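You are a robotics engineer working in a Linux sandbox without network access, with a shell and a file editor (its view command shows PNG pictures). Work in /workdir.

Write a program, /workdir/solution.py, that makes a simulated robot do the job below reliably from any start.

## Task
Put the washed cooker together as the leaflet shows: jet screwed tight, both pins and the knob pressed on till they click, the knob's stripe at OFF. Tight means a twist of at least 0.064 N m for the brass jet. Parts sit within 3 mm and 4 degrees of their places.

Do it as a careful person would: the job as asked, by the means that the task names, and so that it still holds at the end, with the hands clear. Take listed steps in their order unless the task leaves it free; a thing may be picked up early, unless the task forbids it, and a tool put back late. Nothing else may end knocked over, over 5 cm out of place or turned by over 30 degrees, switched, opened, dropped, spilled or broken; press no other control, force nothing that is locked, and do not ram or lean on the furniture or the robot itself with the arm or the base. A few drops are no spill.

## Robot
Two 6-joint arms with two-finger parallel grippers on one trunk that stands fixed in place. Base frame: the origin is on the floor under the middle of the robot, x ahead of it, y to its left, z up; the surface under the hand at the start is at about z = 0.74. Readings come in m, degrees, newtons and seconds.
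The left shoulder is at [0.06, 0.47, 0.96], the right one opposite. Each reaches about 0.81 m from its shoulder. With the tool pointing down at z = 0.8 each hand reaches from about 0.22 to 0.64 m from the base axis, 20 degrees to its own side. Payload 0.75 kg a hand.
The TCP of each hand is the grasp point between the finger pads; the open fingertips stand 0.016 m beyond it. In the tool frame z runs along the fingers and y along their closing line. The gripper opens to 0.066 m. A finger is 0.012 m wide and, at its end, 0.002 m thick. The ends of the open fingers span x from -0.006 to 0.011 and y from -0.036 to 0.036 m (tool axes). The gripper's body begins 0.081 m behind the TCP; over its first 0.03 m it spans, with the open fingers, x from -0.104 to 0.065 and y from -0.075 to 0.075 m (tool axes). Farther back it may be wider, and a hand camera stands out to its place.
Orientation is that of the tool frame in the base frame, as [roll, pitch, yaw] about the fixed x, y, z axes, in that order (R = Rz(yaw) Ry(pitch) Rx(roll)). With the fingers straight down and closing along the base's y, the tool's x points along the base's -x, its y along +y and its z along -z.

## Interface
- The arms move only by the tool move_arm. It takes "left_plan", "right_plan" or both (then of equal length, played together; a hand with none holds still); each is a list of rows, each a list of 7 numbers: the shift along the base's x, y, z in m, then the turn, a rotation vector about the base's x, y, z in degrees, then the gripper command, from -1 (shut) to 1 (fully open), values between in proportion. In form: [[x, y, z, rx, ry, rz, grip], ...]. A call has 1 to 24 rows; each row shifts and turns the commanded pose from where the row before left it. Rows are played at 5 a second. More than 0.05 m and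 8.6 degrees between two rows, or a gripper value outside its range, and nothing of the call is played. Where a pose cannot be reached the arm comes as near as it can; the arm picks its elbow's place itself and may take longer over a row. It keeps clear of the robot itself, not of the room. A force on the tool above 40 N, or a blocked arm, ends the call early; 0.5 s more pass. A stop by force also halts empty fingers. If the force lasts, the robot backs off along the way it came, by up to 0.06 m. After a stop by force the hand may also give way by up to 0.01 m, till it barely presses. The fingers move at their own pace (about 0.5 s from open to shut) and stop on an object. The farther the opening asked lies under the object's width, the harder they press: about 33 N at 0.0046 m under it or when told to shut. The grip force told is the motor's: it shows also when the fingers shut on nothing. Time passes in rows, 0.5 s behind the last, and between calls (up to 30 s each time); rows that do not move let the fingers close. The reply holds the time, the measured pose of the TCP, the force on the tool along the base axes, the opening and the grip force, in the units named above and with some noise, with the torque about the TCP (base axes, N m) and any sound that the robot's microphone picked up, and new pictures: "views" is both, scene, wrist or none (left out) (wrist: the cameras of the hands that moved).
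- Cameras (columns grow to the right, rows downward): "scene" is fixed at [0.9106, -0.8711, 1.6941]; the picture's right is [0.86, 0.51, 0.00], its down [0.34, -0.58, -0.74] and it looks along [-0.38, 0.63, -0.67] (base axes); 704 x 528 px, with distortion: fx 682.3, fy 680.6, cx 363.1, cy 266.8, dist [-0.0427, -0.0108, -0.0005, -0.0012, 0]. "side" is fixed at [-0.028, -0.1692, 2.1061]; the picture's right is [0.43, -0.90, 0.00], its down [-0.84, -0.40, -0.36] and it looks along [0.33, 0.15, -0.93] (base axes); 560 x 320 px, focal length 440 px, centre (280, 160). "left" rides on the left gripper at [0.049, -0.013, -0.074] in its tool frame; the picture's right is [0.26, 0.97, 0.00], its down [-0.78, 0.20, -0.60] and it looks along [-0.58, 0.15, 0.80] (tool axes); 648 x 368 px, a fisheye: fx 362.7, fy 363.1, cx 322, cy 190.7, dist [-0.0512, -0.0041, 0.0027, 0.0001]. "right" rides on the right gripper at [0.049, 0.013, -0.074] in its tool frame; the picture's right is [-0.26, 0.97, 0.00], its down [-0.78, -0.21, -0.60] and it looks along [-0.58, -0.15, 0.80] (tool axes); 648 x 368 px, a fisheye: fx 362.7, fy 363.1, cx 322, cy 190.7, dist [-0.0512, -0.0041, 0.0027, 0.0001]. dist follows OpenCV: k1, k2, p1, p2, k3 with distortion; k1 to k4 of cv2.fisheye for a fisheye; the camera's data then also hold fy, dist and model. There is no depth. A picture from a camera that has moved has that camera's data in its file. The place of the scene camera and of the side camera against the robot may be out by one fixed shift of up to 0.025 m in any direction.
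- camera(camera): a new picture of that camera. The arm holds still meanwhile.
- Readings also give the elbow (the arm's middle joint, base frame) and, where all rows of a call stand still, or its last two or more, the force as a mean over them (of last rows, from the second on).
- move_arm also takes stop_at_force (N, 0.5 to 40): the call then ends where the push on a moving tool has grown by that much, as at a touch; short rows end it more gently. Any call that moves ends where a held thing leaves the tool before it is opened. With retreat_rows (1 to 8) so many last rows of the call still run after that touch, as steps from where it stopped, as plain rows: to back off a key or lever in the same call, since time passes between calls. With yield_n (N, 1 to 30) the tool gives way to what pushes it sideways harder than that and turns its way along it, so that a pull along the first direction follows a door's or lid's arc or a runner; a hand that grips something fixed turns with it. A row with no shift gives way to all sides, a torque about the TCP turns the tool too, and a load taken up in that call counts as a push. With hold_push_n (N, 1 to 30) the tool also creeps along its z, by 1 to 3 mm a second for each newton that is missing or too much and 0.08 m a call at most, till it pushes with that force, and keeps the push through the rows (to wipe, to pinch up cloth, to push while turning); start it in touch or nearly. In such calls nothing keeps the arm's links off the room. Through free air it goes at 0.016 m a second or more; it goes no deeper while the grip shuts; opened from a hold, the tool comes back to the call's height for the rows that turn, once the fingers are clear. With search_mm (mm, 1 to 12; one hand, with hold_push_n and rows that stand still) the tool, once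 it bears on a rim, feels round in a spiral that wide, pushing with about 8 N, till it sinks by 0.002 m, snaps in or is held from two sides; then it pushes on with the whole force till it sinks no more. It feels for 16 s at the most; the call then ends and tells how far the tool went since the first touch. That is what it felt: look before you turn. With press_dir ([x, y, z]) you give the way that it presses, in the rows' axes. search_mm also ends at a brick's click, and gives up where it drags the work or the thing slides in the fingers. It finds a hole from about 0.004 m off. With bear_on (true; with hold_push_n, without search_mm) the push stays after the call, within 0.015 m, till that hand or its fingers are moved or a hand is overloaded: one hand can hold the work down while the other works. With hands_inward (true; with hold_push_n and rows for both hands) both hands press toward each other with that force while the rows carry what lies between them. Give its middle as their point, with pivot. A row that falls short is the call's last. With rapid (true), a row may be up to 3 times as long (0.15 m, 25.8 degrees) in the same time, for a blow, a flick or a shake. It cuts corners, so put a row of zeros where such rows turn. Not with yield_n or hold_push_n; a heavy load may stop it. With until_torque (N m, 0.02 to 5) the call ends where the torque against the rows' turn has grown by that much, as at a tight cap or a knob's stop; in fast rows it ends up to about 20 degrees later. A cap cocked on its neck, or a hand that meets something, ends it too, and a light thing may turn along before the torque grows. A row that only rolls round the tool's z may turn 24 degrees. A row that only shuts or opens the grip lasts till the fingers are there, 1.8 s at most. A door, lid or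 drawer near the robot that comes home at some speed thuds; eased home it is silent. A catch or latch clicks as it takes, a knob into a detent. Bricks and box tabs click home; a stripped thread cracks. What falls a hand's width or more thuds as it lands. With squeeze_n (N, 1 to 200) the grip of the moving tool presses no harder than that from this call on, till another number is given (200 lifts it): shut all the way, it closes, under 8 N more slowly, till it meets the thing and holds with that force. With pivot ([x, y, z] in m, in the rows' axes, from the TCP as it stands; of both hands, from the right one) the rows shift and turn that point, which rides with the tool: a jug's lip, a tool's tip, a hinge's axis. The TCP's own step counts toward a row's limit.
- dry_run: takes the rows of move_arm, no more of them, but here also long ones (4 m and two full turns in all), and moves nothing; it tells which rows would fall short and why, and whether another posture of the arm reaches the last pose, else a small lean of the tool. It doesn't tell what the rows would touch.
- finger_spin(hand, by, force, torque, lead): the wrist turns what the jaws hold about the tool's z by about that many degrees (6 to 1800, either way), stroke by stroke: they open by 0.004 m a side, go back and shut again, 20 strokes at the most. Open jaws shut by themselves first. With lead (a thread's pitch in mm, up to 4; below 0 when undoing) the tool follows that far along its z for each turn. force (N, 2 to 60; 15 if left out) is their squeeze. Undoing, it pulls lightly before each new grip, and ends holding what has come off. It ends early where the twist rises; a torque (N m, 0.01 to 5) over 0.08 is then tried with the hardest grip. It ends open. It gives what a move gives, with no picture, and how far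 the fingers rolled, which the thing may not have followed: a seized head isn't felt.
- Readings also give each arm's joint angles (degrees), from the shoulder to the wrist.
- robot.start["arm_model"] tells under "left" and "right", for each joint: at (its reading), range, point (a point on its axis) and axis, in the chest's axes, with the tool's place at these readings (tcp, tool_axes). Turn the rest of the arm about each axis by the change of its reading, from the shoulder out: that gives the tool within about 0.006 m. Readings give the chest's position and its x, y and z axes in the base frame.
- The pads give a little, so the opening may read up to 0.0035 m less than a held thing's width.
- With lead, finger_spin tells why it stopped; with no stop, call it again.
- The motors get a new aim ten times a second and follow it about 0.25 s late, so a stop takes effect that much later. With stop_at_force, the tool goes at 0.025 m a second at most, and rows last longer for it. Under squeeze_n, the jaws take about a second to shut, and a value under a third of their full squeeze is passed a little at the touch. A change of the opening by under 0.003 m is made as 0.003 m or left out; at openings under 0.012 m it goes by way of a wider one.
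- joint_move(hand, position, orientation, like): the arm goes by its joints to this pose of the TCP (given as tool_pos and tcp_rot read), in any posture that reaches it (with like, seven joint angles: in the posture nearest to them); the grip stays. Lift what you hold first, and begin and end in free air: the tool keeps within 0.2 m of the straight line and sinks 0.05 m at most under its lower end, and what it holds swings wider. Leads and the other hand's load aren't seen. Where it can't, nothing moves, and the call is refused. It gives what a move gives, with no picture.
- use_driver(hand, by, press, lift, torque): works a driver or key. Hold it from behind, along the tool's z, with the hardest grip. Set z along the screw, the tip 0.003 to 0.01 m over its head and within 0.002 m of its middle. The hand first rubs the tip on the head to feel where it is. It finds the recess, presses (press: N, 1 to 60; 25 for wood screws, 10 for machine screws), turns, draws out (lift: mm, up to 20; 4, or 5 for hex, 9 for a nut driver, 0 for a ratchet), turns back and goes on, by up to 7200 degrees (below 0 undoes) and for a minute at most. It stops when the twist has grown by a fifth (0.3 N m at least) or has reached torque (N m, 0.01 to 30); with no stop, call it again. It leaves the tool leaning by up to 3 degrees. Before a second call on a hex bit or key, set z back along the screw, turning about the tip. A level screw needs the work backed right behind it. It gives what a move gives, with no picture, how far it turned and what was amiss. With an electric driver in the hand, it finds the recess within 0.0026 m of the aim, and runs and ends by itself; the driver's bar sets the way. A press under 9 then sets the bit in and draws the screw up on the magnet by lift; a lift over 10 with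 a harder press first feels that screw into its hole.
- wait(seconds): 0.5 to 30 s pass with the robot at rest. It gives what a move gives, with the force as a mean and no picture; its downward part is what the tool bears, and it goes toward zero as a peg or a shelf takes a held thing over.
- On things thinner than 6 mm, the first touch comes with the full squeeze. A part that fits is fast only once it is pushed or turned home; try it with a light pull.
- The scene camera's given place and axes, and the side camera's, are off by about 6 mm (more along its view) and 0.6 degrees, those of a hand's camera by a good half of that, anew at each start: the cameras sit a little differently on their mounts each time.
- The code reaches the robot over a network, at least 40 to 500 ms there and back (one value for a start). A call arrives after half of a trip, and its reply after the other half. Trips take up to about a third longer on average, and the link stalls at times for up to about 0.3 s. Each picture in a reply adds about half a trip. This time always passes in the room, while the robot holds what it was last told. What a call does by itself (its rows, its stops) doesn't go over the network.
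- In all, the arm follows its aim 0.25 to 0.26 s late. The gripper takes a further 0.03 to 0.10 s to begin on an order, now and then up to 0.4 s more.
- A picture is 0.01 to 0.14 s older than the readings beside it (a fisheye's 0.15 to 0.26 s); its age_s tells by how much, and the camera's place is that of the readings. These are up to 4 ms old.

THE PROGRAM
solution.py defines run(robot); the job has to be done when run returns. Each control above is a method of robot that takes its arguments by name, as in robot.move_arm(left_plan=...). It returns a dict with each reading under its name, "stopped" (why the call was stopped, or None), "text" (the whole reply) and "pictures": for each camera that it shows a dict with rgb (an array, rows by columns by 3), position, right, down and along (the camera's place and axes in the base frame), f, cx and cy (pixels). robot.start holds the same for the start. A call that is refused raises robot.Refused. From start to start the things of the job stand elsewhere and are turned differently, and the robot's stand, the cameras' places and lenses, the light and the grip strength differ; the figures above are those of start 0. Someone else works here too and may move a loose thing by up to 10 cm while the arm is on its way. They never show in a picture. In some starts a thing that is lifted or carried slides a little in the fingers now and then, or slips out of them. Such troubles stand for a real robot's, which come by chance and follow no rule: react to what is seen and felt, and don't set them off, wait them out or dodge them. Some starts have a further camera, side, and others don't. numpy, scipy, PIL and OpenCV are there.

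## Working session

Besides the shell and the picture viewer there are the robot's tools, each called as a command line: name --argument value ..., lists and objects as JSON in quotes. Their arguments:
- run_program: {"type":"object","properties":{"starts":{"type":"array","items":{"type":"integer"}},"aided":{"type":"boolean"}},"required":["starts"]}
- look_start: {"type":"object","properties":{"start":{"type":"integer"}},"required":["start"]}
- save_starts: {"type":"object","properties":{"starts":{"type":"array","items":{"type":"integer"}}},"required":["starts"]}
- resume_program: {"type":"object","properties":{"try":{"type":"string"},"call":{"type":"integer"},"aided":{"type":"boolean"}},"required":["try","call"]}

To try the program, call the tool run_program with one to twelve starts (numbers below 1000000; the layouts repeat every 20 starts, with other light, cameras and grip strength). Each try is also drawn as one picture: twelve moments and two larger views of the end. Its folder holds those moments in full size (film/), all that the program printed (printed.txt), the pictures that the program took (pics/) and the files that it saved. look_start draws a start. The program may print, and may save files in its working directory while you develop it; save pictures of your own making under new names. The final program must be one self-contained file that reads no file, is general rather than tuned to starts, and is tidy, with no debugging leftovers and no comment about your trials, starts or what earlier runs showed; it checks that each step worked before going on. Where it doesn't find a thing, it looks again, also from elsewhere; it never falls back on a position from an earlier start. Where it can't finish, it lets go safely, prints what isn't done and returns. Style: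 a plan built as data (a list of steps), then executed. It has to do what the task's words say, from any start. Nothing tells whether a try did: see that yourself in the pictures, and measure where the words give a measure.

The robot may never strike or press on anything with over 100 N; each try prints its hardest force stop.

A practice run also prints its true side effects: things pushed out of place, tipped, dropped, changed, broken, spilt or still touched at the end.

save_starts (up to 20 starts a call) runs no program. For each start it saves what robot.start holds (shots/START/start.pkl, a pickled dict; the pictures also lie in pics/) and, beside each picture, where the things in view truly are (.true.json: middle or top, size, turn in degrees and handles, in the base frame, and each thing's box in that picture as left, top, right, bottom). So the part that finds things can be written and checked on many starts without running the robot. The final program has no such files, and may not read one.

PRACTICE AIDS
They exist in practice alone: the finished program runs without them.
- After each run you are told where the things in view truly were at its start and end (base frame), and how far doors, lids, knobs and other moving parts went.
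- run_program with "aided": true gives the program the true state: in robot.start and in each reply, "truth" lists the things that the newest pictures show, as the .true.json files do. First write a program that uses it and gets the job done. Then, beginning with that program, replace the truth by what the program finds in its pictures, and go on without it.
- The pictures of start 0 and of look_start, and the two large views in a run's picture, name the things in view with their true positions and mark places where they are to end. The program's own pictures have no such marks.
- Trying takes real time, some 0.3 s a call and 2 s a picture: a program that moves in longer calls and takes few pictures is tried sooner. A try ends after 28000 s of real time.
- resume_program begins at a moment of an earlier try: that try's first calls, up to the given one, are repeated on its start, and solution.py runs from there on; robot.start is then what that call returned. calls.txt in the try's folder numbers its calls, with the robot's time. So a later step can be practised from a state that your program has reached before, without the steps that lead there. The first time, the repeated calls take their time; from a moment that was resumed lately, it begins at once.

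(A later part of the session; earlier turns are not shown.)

```bash
cd /workdir; cat src/a_geometry.py src/b_shapes.py src/c_view.py
```

```text
import cv2
import numpy as np
from scipy.optimize import least_squares
from scipy.spatial.transform import Rotation

MM = 0.001
DEG = np.pi / 180
UP = np.array([0.0, 0.0, 1.0])


class Trouble(Exception):
    """A step could not be done."""


# ---------------------------------------------------------------- poses (4 x 4)

def frame(at=(0, 0, 0), axes=np.eye(3)):
    pose = np.eye(4)
    pose[:3, :3], pose[:3, 3] = axes, at
    return pose


def spin(rotvec):
    return cv2.Rodrigues(np.asarray(rotvec, float))[0]


def rotvec(axes):
    return Rotation.from_matrix(axes).as_rotvec()


def about(axis, degrees):
    return spin(np.eye(3)["xyz".index(axis)] * degrees * DEG)


def upright(at, yaw=0.0):
    return frame(at, about("z", yaw))


def inverse(pose):
    return frame(-pose[:3, :3].T @ pose[:3, 3], pose[:3, :3].T)


def carry(pose, points):
    return np.asarray(points, float) @ pose[:3, :3].T + pose[:3, 3]


def nudged(pose, twist):
    """The pose shifted by twist[:3] and turned about its own origin by twist[3:]."""
    return frame(pose[:3, 3] + twist[:3], spin(twist[3:]) @ pose[:3, :3])


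def shifted(pose, by):
    return frame(pose[:3, 3] + by, pose[:3, :3])


def gap(start, end):
    """The twist that takes one pose to another."""
    return np.r_[end[:3, 3] - start[:3, 3], rotvec(end[:3, :3] @ start[:3, :3].T)]


def heading(vector):
    return np.arctan2(vector[1], vector[0]) / DEG


def yaw_of(pose):
    return heading(pose[:3, 0])


def tilt_of(pose):
    return np.arccos(np.clip(pose[2, 2], -1, 1)) / DEG


def wrap(degrees, period=360):
    return (degrees + period / 2) % period - period / 2


def flat(vector):
    return float(np.hypot(vector[0], vector[1]))


def unit(vectors):
    return vectors / (np.linalg.norm(vectors, axis=-1, keepdims=True) + 1e-12)


def squared_up(axes):
    u, _, v = np.linalg.svd(np.array(axes, float))
    return u @ v


def spread(*sigmas):
    """Standard deviations of a pose: three in mm, three in degrees."""
    return np.array(sigmas, float) * ([MM] * 3 + [DEG] * 3)


# ---------------------------------------------------------------- shapes (sizes in mm)

SKIN = 0.35 * MM


def line(a, b, step):
    """Points along a straight edge, and its direction at each."""
    count = max(1, int(np.linalg.norm(b - a) / step))
    return a + (b - a) * ((np.arange(count) + 0.5) / count)[:, None], np.tile(unit(b - a), (count, 1))


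def slab(points, eye, low, high):
    """The stretch (0 to 1) of each sight line that runs between two heights."""
    rise = eye[2] - points[:, 2]
    rise = np.where(abs(rise) < 1e-9, 1e-9, rise)
    a, b = (low + SKIN - points[:, 2]) / rise, (high - SKIN - points[:, 2]) / rise
    return np.maximum(np.minimum(a, b), 0), np.minimum(np.maximum(a, b), 1)


class Round:
    """A disc, ring or cone. Rims: T and B are its top and bottom, t and b its bore's, S its sides."""

    def __init__(self, low, high, radius, bore=0, top=None, at=(0, 0), colour="grey", rims="TBtbS"):
        self.low, self.high, self.radius, self.bore = low * MM, high * MM, radius * MM, bore * MM
        self.top = self.radius if top is None else top * MM
        self.at, self.colour, self.rims = np.r_[at, 0] * MM, colour, rims

    def circle(self, radius, height, step):
        count = int(np.clip(2 * np.pi * radius / step, 10, 72))
        angle = np.arange(count) * 2 * np.pi / count
        out = np.c_[np.cos(angle), np.sin(angle), np.zeros(count)]
        return self.at + radius * out + height * UP, np.cross(UP, out)

    def edges(self, eye, step):
        rims = dict(T=(self.top, self.high), B=(self.radius, self.low),
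                    t=(self.bore, self.high), b=(self.bore, self.low))
        found = [self.circle(*rim, step) for key, rim in rims.items() if key in self.rims and rim[0]]
        away = eye - self.at
        if "S" in self.rims and flat(away) > 1.5 * self.radius:
            for side in (-1, 1):
                out = about("z", heading(away) + side * np.arccos(self.radius / flat(away)) / DEG)[:, 0]
                found.append(line(self.at + self.radius * out + self.low * UP,
                                  self.at + self.top * out + self.high * UP, step))
        return found

    def skin(self, step):
        levels = (0.25, 0.75)
        top = [self.circle(self.bore + k * (self.top - self.bore), self.high, step)[0] for k in levels]
        wall = [self.circle(self.radius + k * (self.top - self.radius),
                            self.low + k * (self.high - self.low), step)[0] for k in levels]
        return np.vstack(top + wall)

    def distance(self, points):
        out = np.linalg.norm((points - self.at)[:, :2], axis=1)
        return np.max([out - self.radius, self.bore - out, points[:, 2] - self.high, self.low - points[:, 2]], 0)

    def hides(self, points, eye):
        first, last = slab(points, eye, self.low, self.high)
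        start, way = (points - self.at)[:, :2], (eye - points)[:, :2]
        nearest = np.clip(-(start * way).sum(1) / ((way * way).sum(1) + 1e-12), first, last)
        near, a, b = (np.linalg.norm(start + way * t[:, None], axis=1) for t in (nearest, first, last))
        return (first < last) & (near < min(self.radius, self.top) - SKIN) & (np.maximum(a, b) > self.bore + SKIN)


class Prism:
    """An upright prism on a convex outline that runs anticlockwise."""

    def __init__(self, low, high, outline, colour="grey", rims="TBS"):
        self.low, self.high, self.colour, self.rims = low * MM, high * MM, colour, rims
        self.corners = np.c_[outline, np.zeros(len(outline))] * MM
        self.next = np.roll(self.corners, -1, 0)

    def edges(self, eye, step):
        found = []
        for a, b in zip(self.corners, self.next):
            low, high = self.low * UP, self.high * UP
            ends = dict(T=(a + high, b + high), B=(a + low, b + low), S=(a + low, a + high))
            found += [line(*ends[key], max(step, np.linalg.norm(b - a) / 40)) for key in self.rims]
        return found

    def skin(self, step):
        middle = self.corners.mean(0)
        rim = np.vstack([line(a, b, step)[0] for a, b in zip(self.corners, self.next)])
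        return np.vstack([(rim + middle) / 2 + self.high * UP, rim + (self.low + self.high) / 2 * UP])

    def distance(self, points):
        sides = [(points - a) @ unit(np.cross(b - a, UP)) for a, b in zip(self.corners, self.next)]
        return np.max(sides + [points[:, 2] - self.high, self.low - points[:, 2]], 0)

    def hides(self, points, eye):
        first, last = slab(points, eye, self.low, self.high)
        for a, b in zip(self.corners, self.next):
            out = unit(np.cross(b - a, UP))
            outside, rate = (points - a) @ out + SKIN, (eye - points) @ out
            crossing = -outside / np.where(abs(rate) < 1e-9, 1e-9, rate)
            first = np.where(rate < 0, np.maximum(first, crossing), first)
            last = np.where(rate < 0, last, np.minimum(last, crossing))
        return first < last


def box(x0, x1, y0, y1, yaw=0):
    return np.array([(x0, y0), (x1, y0), (x1, y1), (x0, y1)]) @ about("z", yaw)[:2, :2].T


def polygon(radius, sides):
    return np.array([about("z", k * 360 / sides)[:2, 0] * radius for k in range(sides)])


def hidden(solids, pose, points, eye):
    """Which points the solids, standing at pose, hide from the eye."""
    back = inverse(pose)
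    points, eye = carry(back, points), carry(back, eye)
    return np.any([solid.hides(points, eye) for solid in solids if solid.high > solid.low], 0)


def outline(solids, pose, eye, step):
    """The visible edges of the solids, in their own frame: points and directions."""
    eye = carry(inverse(pose), eye)
    edges = [edge for solid in solids for edge in solid.edges(eye, step)]
    points, ways = (np.vstack(column) for column in zip(*edges))
    seen = ~hidden(solids, np.eye(4), points, eye)
    return points[seen], ways[seen]


# ---------------------------------------------------------------- pictures

# One finger in the tool frame (mm; y counts from its inner face): its crisp edges, and its bulk.
FINGER_EDGES = np.array([[(7.2, 0, 15.5), (-0.9, 0, 15.5)],
                         [(-2.5, 0.2, 13.1), (-11.3, 2.6, -11.6)],
                         [(8.3, 3.2, 13.9), (11.7, 9.8, -2.4)]]) * MM
FINGER_BULK = [np.array(points) * MM for points in (
    [(8, 0, 15.5), (8, 2.6, 15.5), (-1.7, 0, 15.5), (-1.7, 2.6, 15.5), (16, 18, -22),
     (17, 0, -48), (17, 24, -48), (-24, 6, -48), (-24, 24, -48)],
    [(10 + 12 * np.cos(a), y, -44 + 12 * np.sin(a)) for a in np.arange(12) * np.pi / 6 for y in (8, 38)],
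    [(x, y, -48) for x in (-30, 5) for y in (10, 55)])]


def on_fingers(points, opening):
    """Points of one finger, laid on both."""
    return [(points + [0, opening / 2, 0]) * [1, side, 1] for side in (1, -1)]


def sample(image, pixels):
    """The image at these pixels, and 0 outside it."""
    grid = np.asarray(pixels, np.float32).reshape(-1, 2)
    count = len(grid)
    grid = np.pad(grid, ((0, -count % 256), (0, 0))).reshape(-1, 256, 2)
    values = cv2.remap(image, grid, None, cv2.INTER_LINEAR)
    return values.reshape(-1, *image.shape[2:])[:count].reshape(*np.shape(pixels)[:-1], *image.shape[2:])


class View:
    """A picture of a hand's fisheye camera, taken from a known pose."""

    def __init__(self, picture, pose):
        self.picture, self.rgb, self.pose = picture, picture["rgb"], pose
        self.focal = np.array([picture["f"], picture["fy"]])
        self.centre = np.array([picture["cx"], picture["cy"]])
        self.dist = np.array(picture["dist"][:4])
        self.image = cv2.GaussianBlur(self.rgb.astype(np.float32), (0, 0), 0.7)
        self.free = np.pad(np.ones(np.array(self.rgb.shape[:2]) - 4, np.float32), 2)
        self.blockers, self.grain = [], {}

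    @property
    def eye(self):
        return self.pose[:3, 3]

    def bend(self, angle):
        return 1 + angle ** 2 * np.polyval(self.dist[::-1], angle ** 2)

    def project(self, points):
        local = (points - self.eye) @ self.pose[:3, :3]
        off = np.hypot(local[..., 0], local[..., 1]) + 1e-12
        angle = np.minimum(np.arctan2(off, local[..., 2]), 1.5)
        return local[..., :2] * (angle * self.bend(angle) / off)[..., None] * self.focal + self.centre

    def ray(self, pixels):
        off = (np.asarray(pixels, float) - self.centre) / self.focal
        angle = bent = np.linalg.norm(off, axis=-1, keepdims=True) + 1e-12
        for _ in range(8):
            angle = bent / self.bend(angle)
        return np.concatenate([off / bent * np.sin(angle), np.cos(angle)], -1) @ self.pose[:3, :3].T

    def on_level(self, pixels, height):
        ray = self.ray(pixels)
        return self.eye + ray * ((height - self.eye[2]) / np.minimum(ray[..., 2:], -1e-3))

    def mask_fingers(self, tool, opening):
        for bulk in FINGER_BULK:
            for finger in on_fingers(bulk, opening):
                between = np.linspace(0, 1, 9)[:, None, None, None]
                cloud = (finger[:, None] * between + finger[None] * (1 - between)).reshape(-1, 3)
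                hull = cv2.convexHull(np.round(self.project(carry(tool, cloud))).astype(np.int32))
                cv2.fillConvexPoly(self.free, hull, 0)
                cv2.polylines(self.free, [hull], True, 0, 4)

    def sees(self, points):
        seen = sample(self.free, self.project(points)) > 0.99
        for solids, pose in self.blockers:
            seen &= ~hidden(solids, pose, points, self.eye)
        return seen

    def across(self, points, ways):
        """Where edge points fall in the picture, and the direction across each edge."""
        pixels = self.project(points)
        along = unit(self.project(points + ways * 0.1 * MM) - pixels)
        return pixels, along[..., ::-1] * [1, -1]

    def find_edges(self, pixels, normals, reach):
        """For each point: how far along its normal the likeliest edge lies, and how clear it is."""
        steps = np.arange(-reach - 1.5, reach + 1.51, 0.5)
        comb = pixels[:, None] + normals[:, None] * steps[:, None]
        along = (normals[:, ::-1] * [1, -1])[:, None]
        profile = sum(sample(self.image, comb + k * along) for k in (-1, 0, 1)) / 3
        free = sample(self.free, comb) > 0.99
        slope = np.linalg.norm(profile[:, 2:] - profile[:, :-2], axis=2)
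        slope *= 140 / (40 + (profile[:, 2:] + profile[:, :-2]).mean(2) / 2)
        left, middle, right = slope[:, :-2], slope[:, 1:-1], slope[:, 2:]
        peak = (middle >= left) & (middle > right) & free[:, :-4] & free[:, 4:]
        merit = peak * np.minimum(middle, 25 + middle / 10) * np.exp(-(steps[2:-2] / reach) ** 2)
        best = np.arange(len(pixels)), merit.argmax(1)
        curve = np.minimum(left[best] - 2 * middle[best] + right[best], -1e-6)
        offset = steps[2:-2][best[1]] + np.clip(0.25 * (left[best] - right[best]) / curve, -0.25, 0.25)
        return offset, np.clip((middle[best] - 3) / 10, 0, 1) * peak[best]

    def scan(self, points, ways, shifts, blur):
        """For each shift of these edges: how well the picture's edges run along them, to within blur pixels."""
        if blur not in self.grain:
            gain = 17 / (40 + self.image.mean(2, keepdims=True))
            dx, dy = (cv2.Sobel(self.image, -1, *order) * gain for order in ((1, 0), (0, 1)))
            grain = np.dstack([(dx * dx - dy * dy).sum(2), 2 * (dx * dy).sum(2)])
            grain *= (self.free / ((dx * dx + dy * dy).sum(2) + 50))[..., None]
            self.grain[blur] = cv2.GaussianBlur(grain, (0, 0), blur)
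        pixels, normals = self.across(points + shifts[:, None], ways)
        x, y = normals[..., 0], normals[..., 1]
        return (sample(self.grain[blur], pixels) * np.stack([x * x - y * y, 2 * x * y], -1)).sum(2).mean(1)


class Fit:
    """A shape's pose as pictures show it."""

    def __init__(self, pose, matched=0.0, expected=0, information=None):
        self.pose, self.matched, self.expected, self.information = pose, matched, expected, information
        self.share = matched / max(expected, 12)


def fit_edges(views, edges_of, pose, sigma, reaches, start=None):
    """Moves a shape till its edges lie on those in the pictures; sigma is how far the pose may be off.

    edges_of(view, pose) gives the edges that should show; reaches are the search widths in pixels.
    """
    sigma = np.asarray(sigma)
    loose = sigma if sigma.ndim == 2 else np.diag(sigma)
    twist = np.zeros(6) if start is None else np.linalg.lstsq(loose, gap(pose, start), rcond=None)[0]
    fit = Fit(pose)
    for reach in reaches:
        now = nudged(pose, loose @ twist)
        offsets, weights, slopes = [], [], []
        for view in views:
            points, ways = edges_of(view, now)
            points, ways = carry(now, points), ways @ now[:3, :3].T
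            seen = view.sees(points)
            if not seen.any():
                continue
            points = points[seen]
            pixels, normals = view.across(points, ways[seen])
            offset, weight = view.find_edges(pixels, normals, reach)
            rate = np.stack([((view.project(points + 0.1 * MM * axis) - pixels) * normals).sum(1)
                             for axis in np.eye(3)], 1) / (0.1 * MM)
            offsets.append(offset)
            weights.append(weight)
            slopes.append(np.c_[rate, np.cross(points - now[:3, 3], rate)])
        if not offsets:
            return Fit(pose)
        offset, weight, slope = np.concatenate(offsets), np.concatenate(weights), np.vstack(slopes)
        scale, step = max(reach / 4, 0.7), np.zeros(6)
        for soft in (3, 2, 1.5, 1, 1):
            miss = offset - slope @ loose @ step
            trust = weight / (1 + (miss / (soft * scale)) ** 2) / (1.5 * scale) ** 2
            information = slope.T @ (slope * trust[:, None])
            step = np.linalg.solve(loose.T @ information @ loose + np.eye(6),
                                   loose.T @ slope.T @ (trust * offset) - twist)
        miss = offset - slope @ loose @ step
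        twist = twist + step
        fit = Fit(nudged(pose, loose @ twist), (weight * np.exp(-miss ** 2 / 2)).sum(), len(miss), information)
    return fit


def edges_of(solids):
    def edges(view, pose):
        pixel = np.linalg.norm(view.eye - pose[:3, 3]) / view.focal[0]
        return outline(solids, pose, view.eye, 3.5 * pixel)
    return edges


def fit_shape(views, solids, pose, sigma, reaches=(6, 4, 3, 2.5, 2), start=None):
    return fit_edges(views, edges_of(solids), pose, sigma, reaches, start)


def lattice(step, *halves):
    """Shifts, step apart, out to these half widths along x, y and z."""
    ticks = [np.arange(-int(half / step), int(half / step) + 1) * step for half in halves]
    return np.stack(np.meshgrid(*ticks), -1).reshape(-1, 3)


def peaks(places, scores, apart, count):
    """Indices of the best scores whose places lie apart."""
    scores, found = np.array(scores, float), []
    while len(found) < count and np.isfinite(scores.max()):
        found.append(scores.argmax())
        scores[np.linalg.norm(places - places[found[-1]], axis=1) < apart] = -np.inf
    return found
```

```bash
cd /workdir; cat src/d_arm.py src/e_parts.py
```

```text
# ---------------------------------------------------------------- the arms

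JOINTS = [0, 1, 3, 4, 5, 6]
STIFFNESS = np.array([43, 290, 240, 10.4, 40, 10.4])        # N m / rad
FRICTION = np.array([0.3, 0.6, 0.28, 0.2, 0.2, 0.4]) * DEG  # how far a moving joint trails its command
FULL_OPENING = 66 * MM
REACH = 0.588                                               # shoulder to wrist, the elbow still bent
HAND = 0.2                                                  # wrist to TCP
SIGHT = np.array([14, 0, 15]) * MM                          # tool frame: a point amid the camera's free view
# How far the arm may differ from its readings: its height, joint zeros, joint sag per N m, the tool's seat.
ERROR_SIZE = np.r_[4 * MM, np.array([1, 1, 3, 3, 3, 0.08, 0.15, 0.5]) * DEG, spread(1.5, 1.5, 1.5, 0.3, 0.3, 0.3)]


def hand_axes(azimuth, lean=0.0):
    """Fingers down, leaning toward the azimuth; they close across it, level."""
    return about("z", azimuth) @ about("y", 180 - lean)


class Chain:
    """An arm's kinematics, as read or corrected by its calibrated errors."""

    def __init__(self, model, chest):
        self.zero = np.array(model["at"])[JOINTS] * DEG
        self.limits = np.array(model["range"])[JOINTS] * DEG
        self.axes = unit(np.array(model["axis"])[JOINTS])
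        self.points = np.array(model["point"])[JOINTS] + chest
        self.tool = frame(np.array(model["tcp"]) + chest, squared_up(model["tool_axes"]).T)
        self.shoulder = self.points[1]

    def links(self, joints):
        pose, axes, points = np.eye(4), [], []
        for axis, point, angle in zip(self.axes, self.points, joints - self.zero):
            axes.append(pose[:3, :3] @ axis)
            points.append(carry(pose, point))
            turn = spin(axis * angle)
            pose = pose @ frame(point - turn @ point, turn)
        pose, axes, points = pose @ self.tool, np.array(axes), np.array(points)
        return pose, np.c_[np.cross(axes, pose[:3, 3] - points), axes].T, points

    def weight_torques(self, joints):
        """Roughly what the arm's weight puts on the shoulder, the elbow and the wrist."""
        pose, jacobian, points = self.links(joints)
        masses = [(points[1] + points[2]) / 2, points[3], (points[4] + pose[:3, 3]) / 2]
        return np.array([sum(np.cross(mass - points[joint], -8.5 * UP) @ jacobian[3:, joint] for mass in masses[k:])
                         for k, joint in enumerate((1, 2, 4))])

    def pose(self, joints, errors=None):
        if errors is None:
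            return self.links(joints)[0]
        true = joints + np.r_[0, errors[1:6]]
        true[[1, 2, 4]] += errors[6:9] * self.weight_torques(joints)
        return shifted(self.links(true)[0], errors[0] * UP) @ frame(errors[9:12], spin(errors[12:]))

    def triangle(self, wrist):
        """The arm's bearing, the upper arm's rise and the elbow's angle that put the wrist at this point."""
        upper, fore = np.linalg.norm(np.diff(self.points[[1, 2, 4]], axis=0), axis=1)
        way = wrist - self.shoulder
        span = np.clip(np.linalg.norm(way), 0.05, 0.99 * (upper + fore))
        return np.array([heading(way) * DEG * self.axes[0, 2],
                         -np.arctan2(way[2], flat(way)) - np.arccos((upper ** 2 + span ** 2 - fore ** 2) / (2 * upper * span)),
                         -np.arccos((upper ** 2 + fore ** 2 - span ** 2) / (2 * upper * fore))])

    def solve(self, pose, errors):
        """The joints that put the tool at this pose, elbow up and wrist bent down; None if there are none."""
        joints = np.zeros(6)
        joints[:3] = self.zero[:3] + self.triangle(pose[:3, 3] - HAND * pose[:3, 2]) - self.triangle(self.points[4])
        straight, jacobian, _ = self.links(joints)
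        basis = np.c_[jacobian[3:, 3], jacobian[3:, 4], np.cross(jacobian[3:, 3], jacobian[3:, 4])]
        joints[3:] = Rotation.from_matrix(basis.T @ pose[:3, :3] @ straight[:3, :3].T @ basis).as_euler("XYX")
        for _ in range(15):
            miss = gap(self.pose(joints, errors), pose)
            if np.linalg.norm(miss) < 2e-5:
                inside = (joints > self.limits[:, 0] + 3 * DEG) & (joints < self.limits[:, 1] - 3 * DEG)
                return joints if inside.all() and joints[2] > 20 * DEG and joints[4] > 8 * DEG else None
            jacobian = self.links(joints)[1]
            step = np.linalg.solve(jacobian.T @ jacobian + 1e-6 * np.eye(6), jacobian.T @ miss)
            joints = joints + step * min(1, 0.3 / abs(step).max())
            joints[2] = max(joints[2], 15 * DEG)
        return None


class Arm:
    """One arm and its camera. Poses are true ones; the joints are steered to make up for their errors."""

    def __init__(self, robot, side):
        self.robot, self.side = robot, side
        self.chain = Chain(robot.start["arm_model"][side], np.array(robot.start["chest position"]))
        self.errors = np.zeros(15)
        self.read(robot.start)
        picture = robot.start["pictures"][side]
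        camera = frame(picture["position"], squared_up([picture[k] for k in ("right", "down", "along")]).T)
        self.mount = inverse(self.chain.pose(self.joints)) @ camera
        self.grip = FULL_OPENING
        self.bias = np.array([0, -0.3, -0.2, 0, 0, 0]) * DEG     # what the command needs beyond friction and push
        self.drag, self.push = np.zeros(6), np.zeros(6)
        self.take_command()

    def read(self, reply):
        self.reply = reply
        coarse = np.array(reply[self.side + "_joint angles"])[JOINTS] * DEG
        told = frame(reply[self.side + "_tool_pos"],
                     Rotation.from_euler("xyz", reply[self.side + "_tcp_rot"], degrees=True).as_matrix())
        pose, jacobian, _ = self.chain.links(coarse)
        trust = 1 / spread(0.06, 0.06, 0.06, 0.04, 0.04, 0.04)
        self.joints = coarse + np.linalg.lstsq(np.r_[jacobian * trust[:, None], np.eye(6) / (0.04 * DEG)],
                                               np.r_[gap(pose, told) * trust, np.zeros(6)], rcond=None)[0]
        self.opening = reply[self.side + "_opening"]
        self.force = np.array(reply.get(self.side + "_mean force", reply[self.side + "_contact_force"]))
        self.torque = np.array(reply[self.side + "_torque"])

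    @property
    def tool(self):
        return self.chain.pose(self.joints, self.errors)

    def take_command(self):
        """Sets the robot's commanded pose to a known one, where the hand is now (in free air)."""
        self.goal, self.command = self.joints, self.chain.pose(self.joints + self.bias)
        angles = np.round(Rotation.from_matrix(self.command[:3, :3]).as_euler("xyz", degrees=True), 1)
        self.command = frame(np.round(self.command[:3, 3], 4),
                             Rotation.from_euler("xyz", angles, degrees=True).as_matrix())
        self.read(self.robot.joint_move(hand=self.side, position=self.command[:3, 3].tolist(),
                                        orientation=angles.tolist(),
                                        like=np.insert(self.joints / DEG, 2, 0).tolist()))

    def play(self, route, push=None, **options):
        """Takes the joints along a route, a row a point, while the hand's push grows to the given wrench.

        Tells why the robot stopped early, if it did.
        """
        grip = float(np.clip(2 * self.grip / FULL_OPENING - 1, -1, 1))
        pushes = np.linspace(self.push, np.zeros(6) if push is None else push, len(route) + 1)[1:]
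        rows, poses = [], [self.command]
        for joints, self.push in zip(route, pushes):
            self.drag = np.clip(self.drag + (joints - self.goal) / (0.1 * DEG), -1, 1)
            self.goal = joints
            self.order = (joints + self.bias + FRICTION * self.drag
                          + self.chain.links(joints)[1].T @ self.push / STIFFNESS)
            pose = self.chain.pose(self.order)
            size = gap(poses[-1], pose)
            pieces = int(max(np.linalg.norm(size[:3]) / 0.045, np.linalg.norm(size[3:]) / (8 * DEG))) + 1
            for left in range(pieces, 0, -1):
                twist = gap(poses[-1], pose) / left
                row = np.r_[np.round(twist[:3], 4), np.round(twist[3:] / DEG, 1)]
                poses.append(nudged(poses[-1], row * ([1] * 3 + [DEG] * 3)))
                rows.append(row.tolist() + [grip])
        for first in range(0, len(rows), 24):
            self.read(self.robot.move_arm(**{self.side + "_plan": rows[first:first + 24]}, **options))
            self.command = poses[min(first + 24, len(rows))]
            if self.reply["stopped"]:
                self.goal, self.command, self.push = self.joints, self.chain.pose(self.joints), np.zeros(6)
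                return self.reply["stopped"]
        return None

    def solve(self, pose):
        return self.chain.solve(pose, self.errors)

    def route(self, poses, step, start=None):
        """Joints that take the TCP along straight lines through these poses, step apart."""
        route = [self.goal if start is None else start]
        for pose in poses:
            first, last = route[-1], self.solve(pose)
            if last is None:
                raise Trouble(f"the {self.side} arm cannot reach {np.round(pose[:3, 3], 3)}")
            here = self.chain.pose(first, self.errors)
            twist = gap(here, pose)
            count = 1 + int(max(np.linalg.norm(twist[:3]) / step, np.linalg.norm(twist[3:]) / min(8 * step, 7 * DEG),
                                abs(last - first).max() / (9 * DEG)))
            for share in np.arange(1, count) / count:
                blend = first + share * (last - first)
                axes = self.chain.pose(blend, self.errors)[:3, :3]
                straight = self.solve(frame(here[:3, 3] + share * twist[:3], axes))
                route.append(blend if straight is None else straight)
            route.append(last)
        return route[1:]

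    def move(self, *poses, step=25 * MM, **options):
        return self.play(self.route(poses, step), **options)

    def rest(self, rows=1, **options):
        return self.play([self.goal] * rows, **{"push": self.push, **options})

    def set_grip(self, opening, **options):
        self.grip = opening
        return self.rest(3, **options)

    def swoop(self, pose, *onward):
        """Comes down onto a pose at a slant, always the same way so that friction repeats, and goes on."""
        aside = about("z", self.azimuth(pose[:3, 3])) @ [-7 * MM, 8 * MM, 15 * MM]
        route = self.route([shifted(pose, aside)], 12 * MM)
        route += self.route([pose], 2.5 * MM, route[-1])
        return self.play(route + self.route(onward, 1.2 * MM, route[-1]))

    def settle(self, pose, within=1.5 * MM, least=1):
        """Swoops onto a pose in free air and trims the commands, till the pose is met."""
        weights = np.array([1, 1, 1, HAND, HAND, HAND])
        for attempt in range(1, 8):
            if self.swoop(pose):
                raise Trouble(f"the {self.side} arm met something")
            miss = gap(self.tool, pose) * weights
            good = flat(miss) < within and abs(miss[2]) < 1.5 * within and flat(miss[3:]) < DEG * HAND
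            if good and least == 1:
                return
            jacobian = self.chain.links(self.joints)[1] * weights[:, None]
            step = np.linalg.solve(jacobian.T @ jacobian + 0.02 ** 2 * np.eye(6), jacobian.T @ miss)
            gain = np.clip(np.linalg.norm(miss[:3]) / (3 * MM), 0.9 / attempt, 0.9)
            self.bias = np.clip(self.bias + gain * step, -3 * DEG, 3 * DEG)
            if good and attempt >= least:
                return

    def azimuth(self, point):
        return heading(point - self.chain.shoulder)

    def reaches(self, pose, margin=0.0):
        """Whether the arm takes this pose with its elbow and its wrist still well bent."""
        if np.linalg.norm(pose[:3, 3] - HAND * pose[:3, 2] - self.chain.shoulder) > REACH - margin:
            return False
        joints = self.solve(pose)
        return joints is not None and joints[4] > 22 * DEG and abs(joints[[3, 5]]).max() < 150 * DEG

    def viewpoint(self, point, distance, lean=0, aside=0, roll=0):
        """A pose from which the camera sees the point just clear of the fingertips, leaning more if it must."""
        eye = self.mount[:3, 3]
        for more in range(lean, 56, 3):
            axes = about("z", self.azimuth(point) + aside) @ about("x", roll) @ hand_axes(0, more)
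            pose = frame(point - axes @ (eye + unit(SIGHT - eye) * distance), axes)
            if self.reaches(pose, 8 * MM):
                return pose
        return None

    def look(self):
        view = View(self.robot.camera(camera=self.side)["pictures"][self.side], self.tool @ self.mount)
        view.tool, view.joints, view.opening = self.tool, self.joints, self.opening
        view.mask_fingers(view.tool, view.opening)
        return view


# ---------------------------------------------------------------- the cooker and its parts (mm)

TABLE = 0.74
COOKER_TOP = TABLE + 69.5 * MM
WHITE_SOCKET, COPPER_SOCKET, SPINDLE = (-37, 37), (-37, -37), (-130, -88.3)
# The cooker's frame lies on its top, in the middle of the burner; x points to the back and to OFF.
BURNER = [Round(0, 3.8, 62, bore=36.4, rims="Tt"), Round(-17.2, 0, 62, bore=35.2, rims="b"),
          Round(-17.2, -11.3, 9.3, colour="brass", rims="TBS")]
COOKER = BURNER + [
    Prism(0, 0, box(-171.7, 104.3, -138, 138), rims="T"),
    Round(3.8, 12, 6.9, bore=3, at=WHITE_SOCKET, colour="white", rims="TtS"),
    Round(3.8, 12, 6.9, bore=3, at=COPPER_SOCKET, colour="copper", rims="TBtS"),
    Round(0, 3, 8.8, at=SPINDLE, rims="T"), Round(3, 20, 3, at=SPINDLE, colour="brass", rims="TS")]
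BODY = [Prism(-68, 4, box(-172, 105, -147, 147)), Round(0, 20, 4, at=SPINDLE)]
WORK_PLACE = np.array([0.48, 0, COOKER_TOP])
# Distance (mm), lean, azimuth and roll (degrees) of the hand for the pictures that calibrate an arm.
CALIBRATION_VIEWS = [(300, 0, 0, 0), (330, 24, 0, 0), (240, 0, -30, 10), (220, 36, -28, 0), (190, 0, 0, -12),
                     (230, 0, 30, 0), (220, 36, 28, 0), (180, 39, 0, 0), (165, 0, 0, 8)]


class Part:
    """A loose part. Its frame lies under its middle; seat is that point on the finished cooker.

    width is its size between the fingers, tip the fingertips' height over its foot, entry the height over its
    seat where it first meets its mate, and period the turn after which it looks the same (0 if round).
    """

    def __init__(self, name, side, solids, seat, entry, width, tip, period=0, aside=0, ahead=0):
        self.name, self.side, self.solids, self.period = name, side, solids, period
        self.seat, self.entry, self.width, self.tip = np.array(seat) * MM, entry * MM, width * MM, tip * MM
        self.aside, self.ahead = aside * MM, ahead * MM
        self.height = max(solid.high for solid in solids)


JET = Part("brass jet", "right", [Prism(0, 16.7, polygon(7.5, 6), "brass"), Round(16.7, 20, 6.5, top=4, colour="brass", rims="T")],
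           seat=(0, 0, -11.3), entry=8.4, width=13, tip=4, period=60)
TUBE = Part("mixing tube", "right", [Round(0, 33.6, 12.5, bore=9.6)], seat=(0, 0, -17.2), entry=26, width=25, tip=17)
SENSOR = Part("flame sensor", "left", [Round(0, 7, 2.5, colour="copper", rims="S"), Round(7, 22, 4.3, colour="copper"),
                                       Round(22, 31.5, 2, top=0.8, colour="copper", rims="S")],
              seat=(*COPPER_SOCKET, 5), entry=7, width=8.6, tip=9.5)
SPARK = Part("spark pin", "left", [Round(0, 7, 2.5, rims="S"), Round(7, 23.2, 5.1, colour="white"), Round(23.2, 32, 0.7, rims="S")],
             seat=(*WHITE_SOCKET, 5), entry=7, width=10, tip=9.5)
HEAD = Part("burner head", "right", [Round(0, 7, 33, bore=13, rims=""), Round(7, 10.3, 42.1, bore=13, rims="TB"),
                                     Round(10.3, 23, 22.5, bore=13, rims="TBtS")],
            seat=(0, 0, -3.2), entry=20, width=45, tip=13)
CROWN = Part("burner crown", "right", [Round(0, 1, 37, bore=24.2, colour="brass", rims="Tb"),
                                       Round(1, 7, 37, bore=24.2, top=28, colour="brass", rims="T"),
                                       Round(7, 21, 28, bore=24.2, colour="brass", rims="TtS")],
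             seat=(0, 0, 7.3), entry=13, width=56, tip=9)
CAP = Part("burner cap", "right", [Round(0, 7.5, 20, colour="black", rims=""), Round(7.5, 14.5, 29.5, colour="black", rims="TBS")],
           seat=(0, 0, 23), entry=7, width=59, tip=4)
RING = Part("drip ring", "right", [Round(0, 17, 87.2, bore=85, rims="TBtS"), Round(0, 1.3, 85, bore=63, rims="Tt")],
            seat=(0, 0, 0), entry=5, width=2, tip=4.5, aside=86)
COLLAR = Part("knob collar", "left", [Round(0, 8, 25, bore=9, colour="red")], seat=(*SPINDLE, 0), entry=21, width=50, tip=2)
KNOB = Part("knob", "left", [Round(0, 10, 18.8, colour="black"), Prism(10, 24.5, box(-18.3, 18.3, -5.2, 5.2), "black"),
                             Prism(24.5, 24.5, box(5.5, 17.5, -2, 2), "white", rims="T")],
            seat=(*SPINDLE, 9), entry=12, width=10.4, tip=12, period=360)
SUPPORT = Part("pan support", "left", [Round(0, 10, 94.5, bore=89.7, colour="black", rims="TBtb")] + [
    solid for yaw in range(0, 360, 90) for solid in (Prism(48, 59.5, box(40, 98.5, -2.7, 2.7, yaw), "black"),
                                                     Prism(3, 48, box(90.5, 98.5, -2.7, 2.7, yaw), "black", rims="S"))],
               seat=(0, 0, 0), entry=19, width=5.4, tip=44, period=90, ahead=-48)
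```

```bash
cd /workdir; cat src/f_survey.py src/g_work.py
```

```text
# ---------------------------------------------------------------- calibration

def fit_mount(views, mount):
    """The camera's true place on the hand, from pictures of its own fingers."""
    def finger_edges(view, _):
        edges = [line(*ends, 1.3 * MM) for finger in on_fingers(FINGER_EDGES, view.opening) for ends in finger]
        return [np.vstack(column) for column in zip(*edges)]

    bare = [View(view.picture, mount) for view in views]
    for view, taken in zip(bare, views):
        view.opening = taken.opening
    shifts = lattice(1.2 * MM, 10 * MM, 10 * MM, 22 * MM) @ mount[:3, :3].T
    loose = np.kron(np.eye(2), mount[:3, :3]) * spread(2.5, 2.5, 5, 0.12, 0.12, 0.12)
    scores = sum(view.scan(*finger_edges(view, None), shifts, 2.5) for view in bare)
    fits = [fit_edges(bare, finger_edges, np.eye(4), loose, (5, 4, 3, 2, 2), start=frame(shifts[k]))
            for k in peaks(shifts, scores, 2.5 * MM, 6)]
    best = max(fits, key=lambda fit: fit.matched)
    return inverse(best.pose) @ mount, best.share


def redness(colours):
    return (colours[..., 0] - colours[..., 1]) / (colours.sum(-1) + 30)


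def spot_cooker(view, near, within):
    """Looks for the cooker in one picture: first its well, then the copper socket beside it."""
    guesses = []
    for tile in lattice(60 * MM, within + 29 * MM, within + 29 * MM, 0):
        pose = upright(near + tile)
        points, ways = outline(BURNER, pose, view.eye, 5 * MM)
        shifts = lattice(2.5 * MM, 30 * MM, 30 * MM, 0)
        for lift in (-12, 0, 12):
            lifted = shifts + unit(view.eye - pose[:3, 3]) * lift * MM
            scores = view.scan(carry(pose, points), ways, lifted, 2.5)
            guesses.append(np.r_[pose[:3, 3] + lifted[scores.argmax()], scores.max()])
    guesses, fits = np.array(guesses), []
    for k in peaks(guesses[:, :3], guesses[:, 3], 8 * MM, 4):
        poses = [upright(guesses[k, :3], yaw) for yaw in range(0, 360, 3)]
        sockets = np.array([carry(pose, np.r_[COPPER_SOCKET, 9] * MM) for pose in poses])
        smooth = cv2.GaussianBlur(view.image * view.free[..., None], (0, 0), 4)
        pose = poses[redness(sample(smooth, view.project(sockets))).argmax()]
        fits.append(fit_shape([view], COOKER, pose, spread(8, 8, 8, 2, 2, 3), (10, 8, 8, 6, 6, 4, 4, 3, 2)))
    return max(fits, key=lambda fit: fit.matched)


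class Survey:
    """Where the cooker stands for one arm and how that arm errs, fitted to its sightings of the cooker."""

    def __init__(self, arm):
        self.arm, self.sightings, self.cooker = arm, [], None

    def add(self, view, fit):
        lever = np.eye(6)
        lever[:3, 3:] = np.cross(fit.pose[:3, 3] - view.tool[:3, 3], np.eye(3))
        noise = lever @ np.diag(spread(0.25, 0.25, 0.25, 0.07, 0.07, 0.07) ** 2) @ lever.T
        weights = np.linalg.inv(np.linalg.cholesky(np.linalg.inv(fit.information + np.eye(6)) + noise))
        self.sightings.append((view.joints, inverse(view.tool) @ fit.pose, weights))

        def cooker(x):
            return upright([x[15], x[16], COOKER_TOP], x[17])

        def misses(x):
            seen = [weights @ gap(cooker(x), self.arm.chain.pose(joints, x[:15]) @ relative)
                    for joints, relative, weights in self.sightings]
            return np.concatenate([miss / (1 + miss @ miss / 25) ** 0.25 for miss in seen] + [x[:15] / ERROR_SIZE])

        start = np.r_[self.arm.errors, fit.pose[:2, 3], yaw_of(fit.pose)]
        result = least_squares(misses, start, x_scale=np.r_[ERROR_SIZE, 5 * MM, 5 * MM, 1], max_nfev=15)
        self.arm.errors, self.cooker, self.misses = result.x[:15], cooker(result.x), result.fun

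    def sight(self):
        """Looks at the cooker from where the arm is; tells whether it was seen."""
        view, fit = self.arm.look(), Fit(None)
        if len(self.sightings) >= 2:
            fit = fit_shape([view], COOKER, self.cooker, spread(4, 4, 4, 1, 1, 1), (8, 6, 4, 3, 2, 2))
        if fit.share < 0.5:
            near = (WORK_PLACE, 150 * MM) if self.cooker is None else (self.cooker[:3, 3], 50 * MM)
            fit = max(fit, spot_cooker(view, *near), key=lambda fit: fit.matched)
        if fit.share > 0.4 and fit.matched > 100:
            self.add(view, fit)
        return view, fit

    def calibrate(self):
        for distance, lean, aside, roll in CALIBRATION_VIEWS:
            pose = self.arm.viewpoint(WORK_PLACE if self.cooker is None else self.cooker[:3, 3],
                                      distance * MM, lean, aside, roll)
            if pose is not None:
                self.arm.move(pose)
                self.arm.rest()
                yield self.sight()


# ---------------------------------------------------------------- grasping

PAD = np.array([3, 0, 9]) * MM            # tool frame: where the pads take a part
FINGERTIP = np.array([8, 0, 15.5]) * MM   # and their lowest corner


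def grasp_pose(part, foot, azimuth, lean):
    """The tool's pose for holding a part whose foot is at this point."""
    axes = hand_axes(azimuth, lean)
    between = foot + about("z", azimuth) @ [part.ahead, part.aside, part.tip]
    return frame(between - np.r_[(axes @ PAD)[:2], (axes @ FINGERTIP)[2]], axes)


def hand_points(opening):
    """Points on the outside of the fingers and the gripper's body, in the tool frame."""
    corners = FINGER_BULK[0]
    finger = np.vstack([line(corners[a], corners[b], 4 * MM)[0] for a, b in ((1, 4), (4, 6), (0, 5), (3, 8))]
                       + [corners, FINGER_BULK[1], FINGER_BULK[2]])
    body = lattice(10 * MM, 85 * MM, 75 * MM, 0) + np.array([-15, 0, -81]) * MM
    return np.vstack(on_fingers(finger, opening) + [body])


def clearance(points, things):
    """How near the points come to the table or to the things, which are pairs of solids and their pose."""
    return min([points[:, 2].min() - TABLE + 10 * MM] + [
        solid.distance(carry(inverse(pose), points)).min() for solids, pose in things for solid in solids])


def choose_azimuth(arm, part, pose, lean, opening, things, tried=()):
    """The direction from which the hand gets at a part most easily at this lean, or None."""
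    radial, period = arm.azimuth(pose[:3, 3]), min(part.period, 180)
    options = yaw_of(pose) + np.arange(0, 360, period) if period else radial + np.arange(0, 360, 12)
    best = None, np.inf
    for azimuth in options:
        grasp = grasp_pose(part, pose[:3, 3], azimuth, lean)
        if arm.reaches(grasp) and arm.reaches(shifted(grasp, 0.06 * UP)) and arm.solve(shifted(grasp, 0.12 * UP)) is not None:
            room = clearance(carry(grasp, hand_points(opening)), things)
            cost = abs(wrap(azimuth - radial)) + 12 * max(0, 10 - room / MM) + 200 * sum(
                abs(wrap(azimuth - other, 180)) < 25 for other in tried)
            if room > 1 * MM and cost < best[1]:
                best = azimuth, cost
    return best[0]


def locate(views, part, guess, within):
    shifts = lattice(1.5 * MM, within, within, 0)
    scores = 0
    for view in views:
        points, ways = outline(part.solids, guess, view.eye, 2.5 * MM)
        scores = scores + view.scan(carry(guess, points), ways @ guess[:3, :3].T, shifts, 2.0)
    fits = [fit_shape(views, part.solids, shifted(guess, shifts[k]), spread(3, 3, 0.7, 0.3, 0.3, 4 if part.period else 0))
            for k in peaks(shifts, scores, 3 * MM, 3)]
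    return max(fits, key=lambda fit: fit.matched)
```

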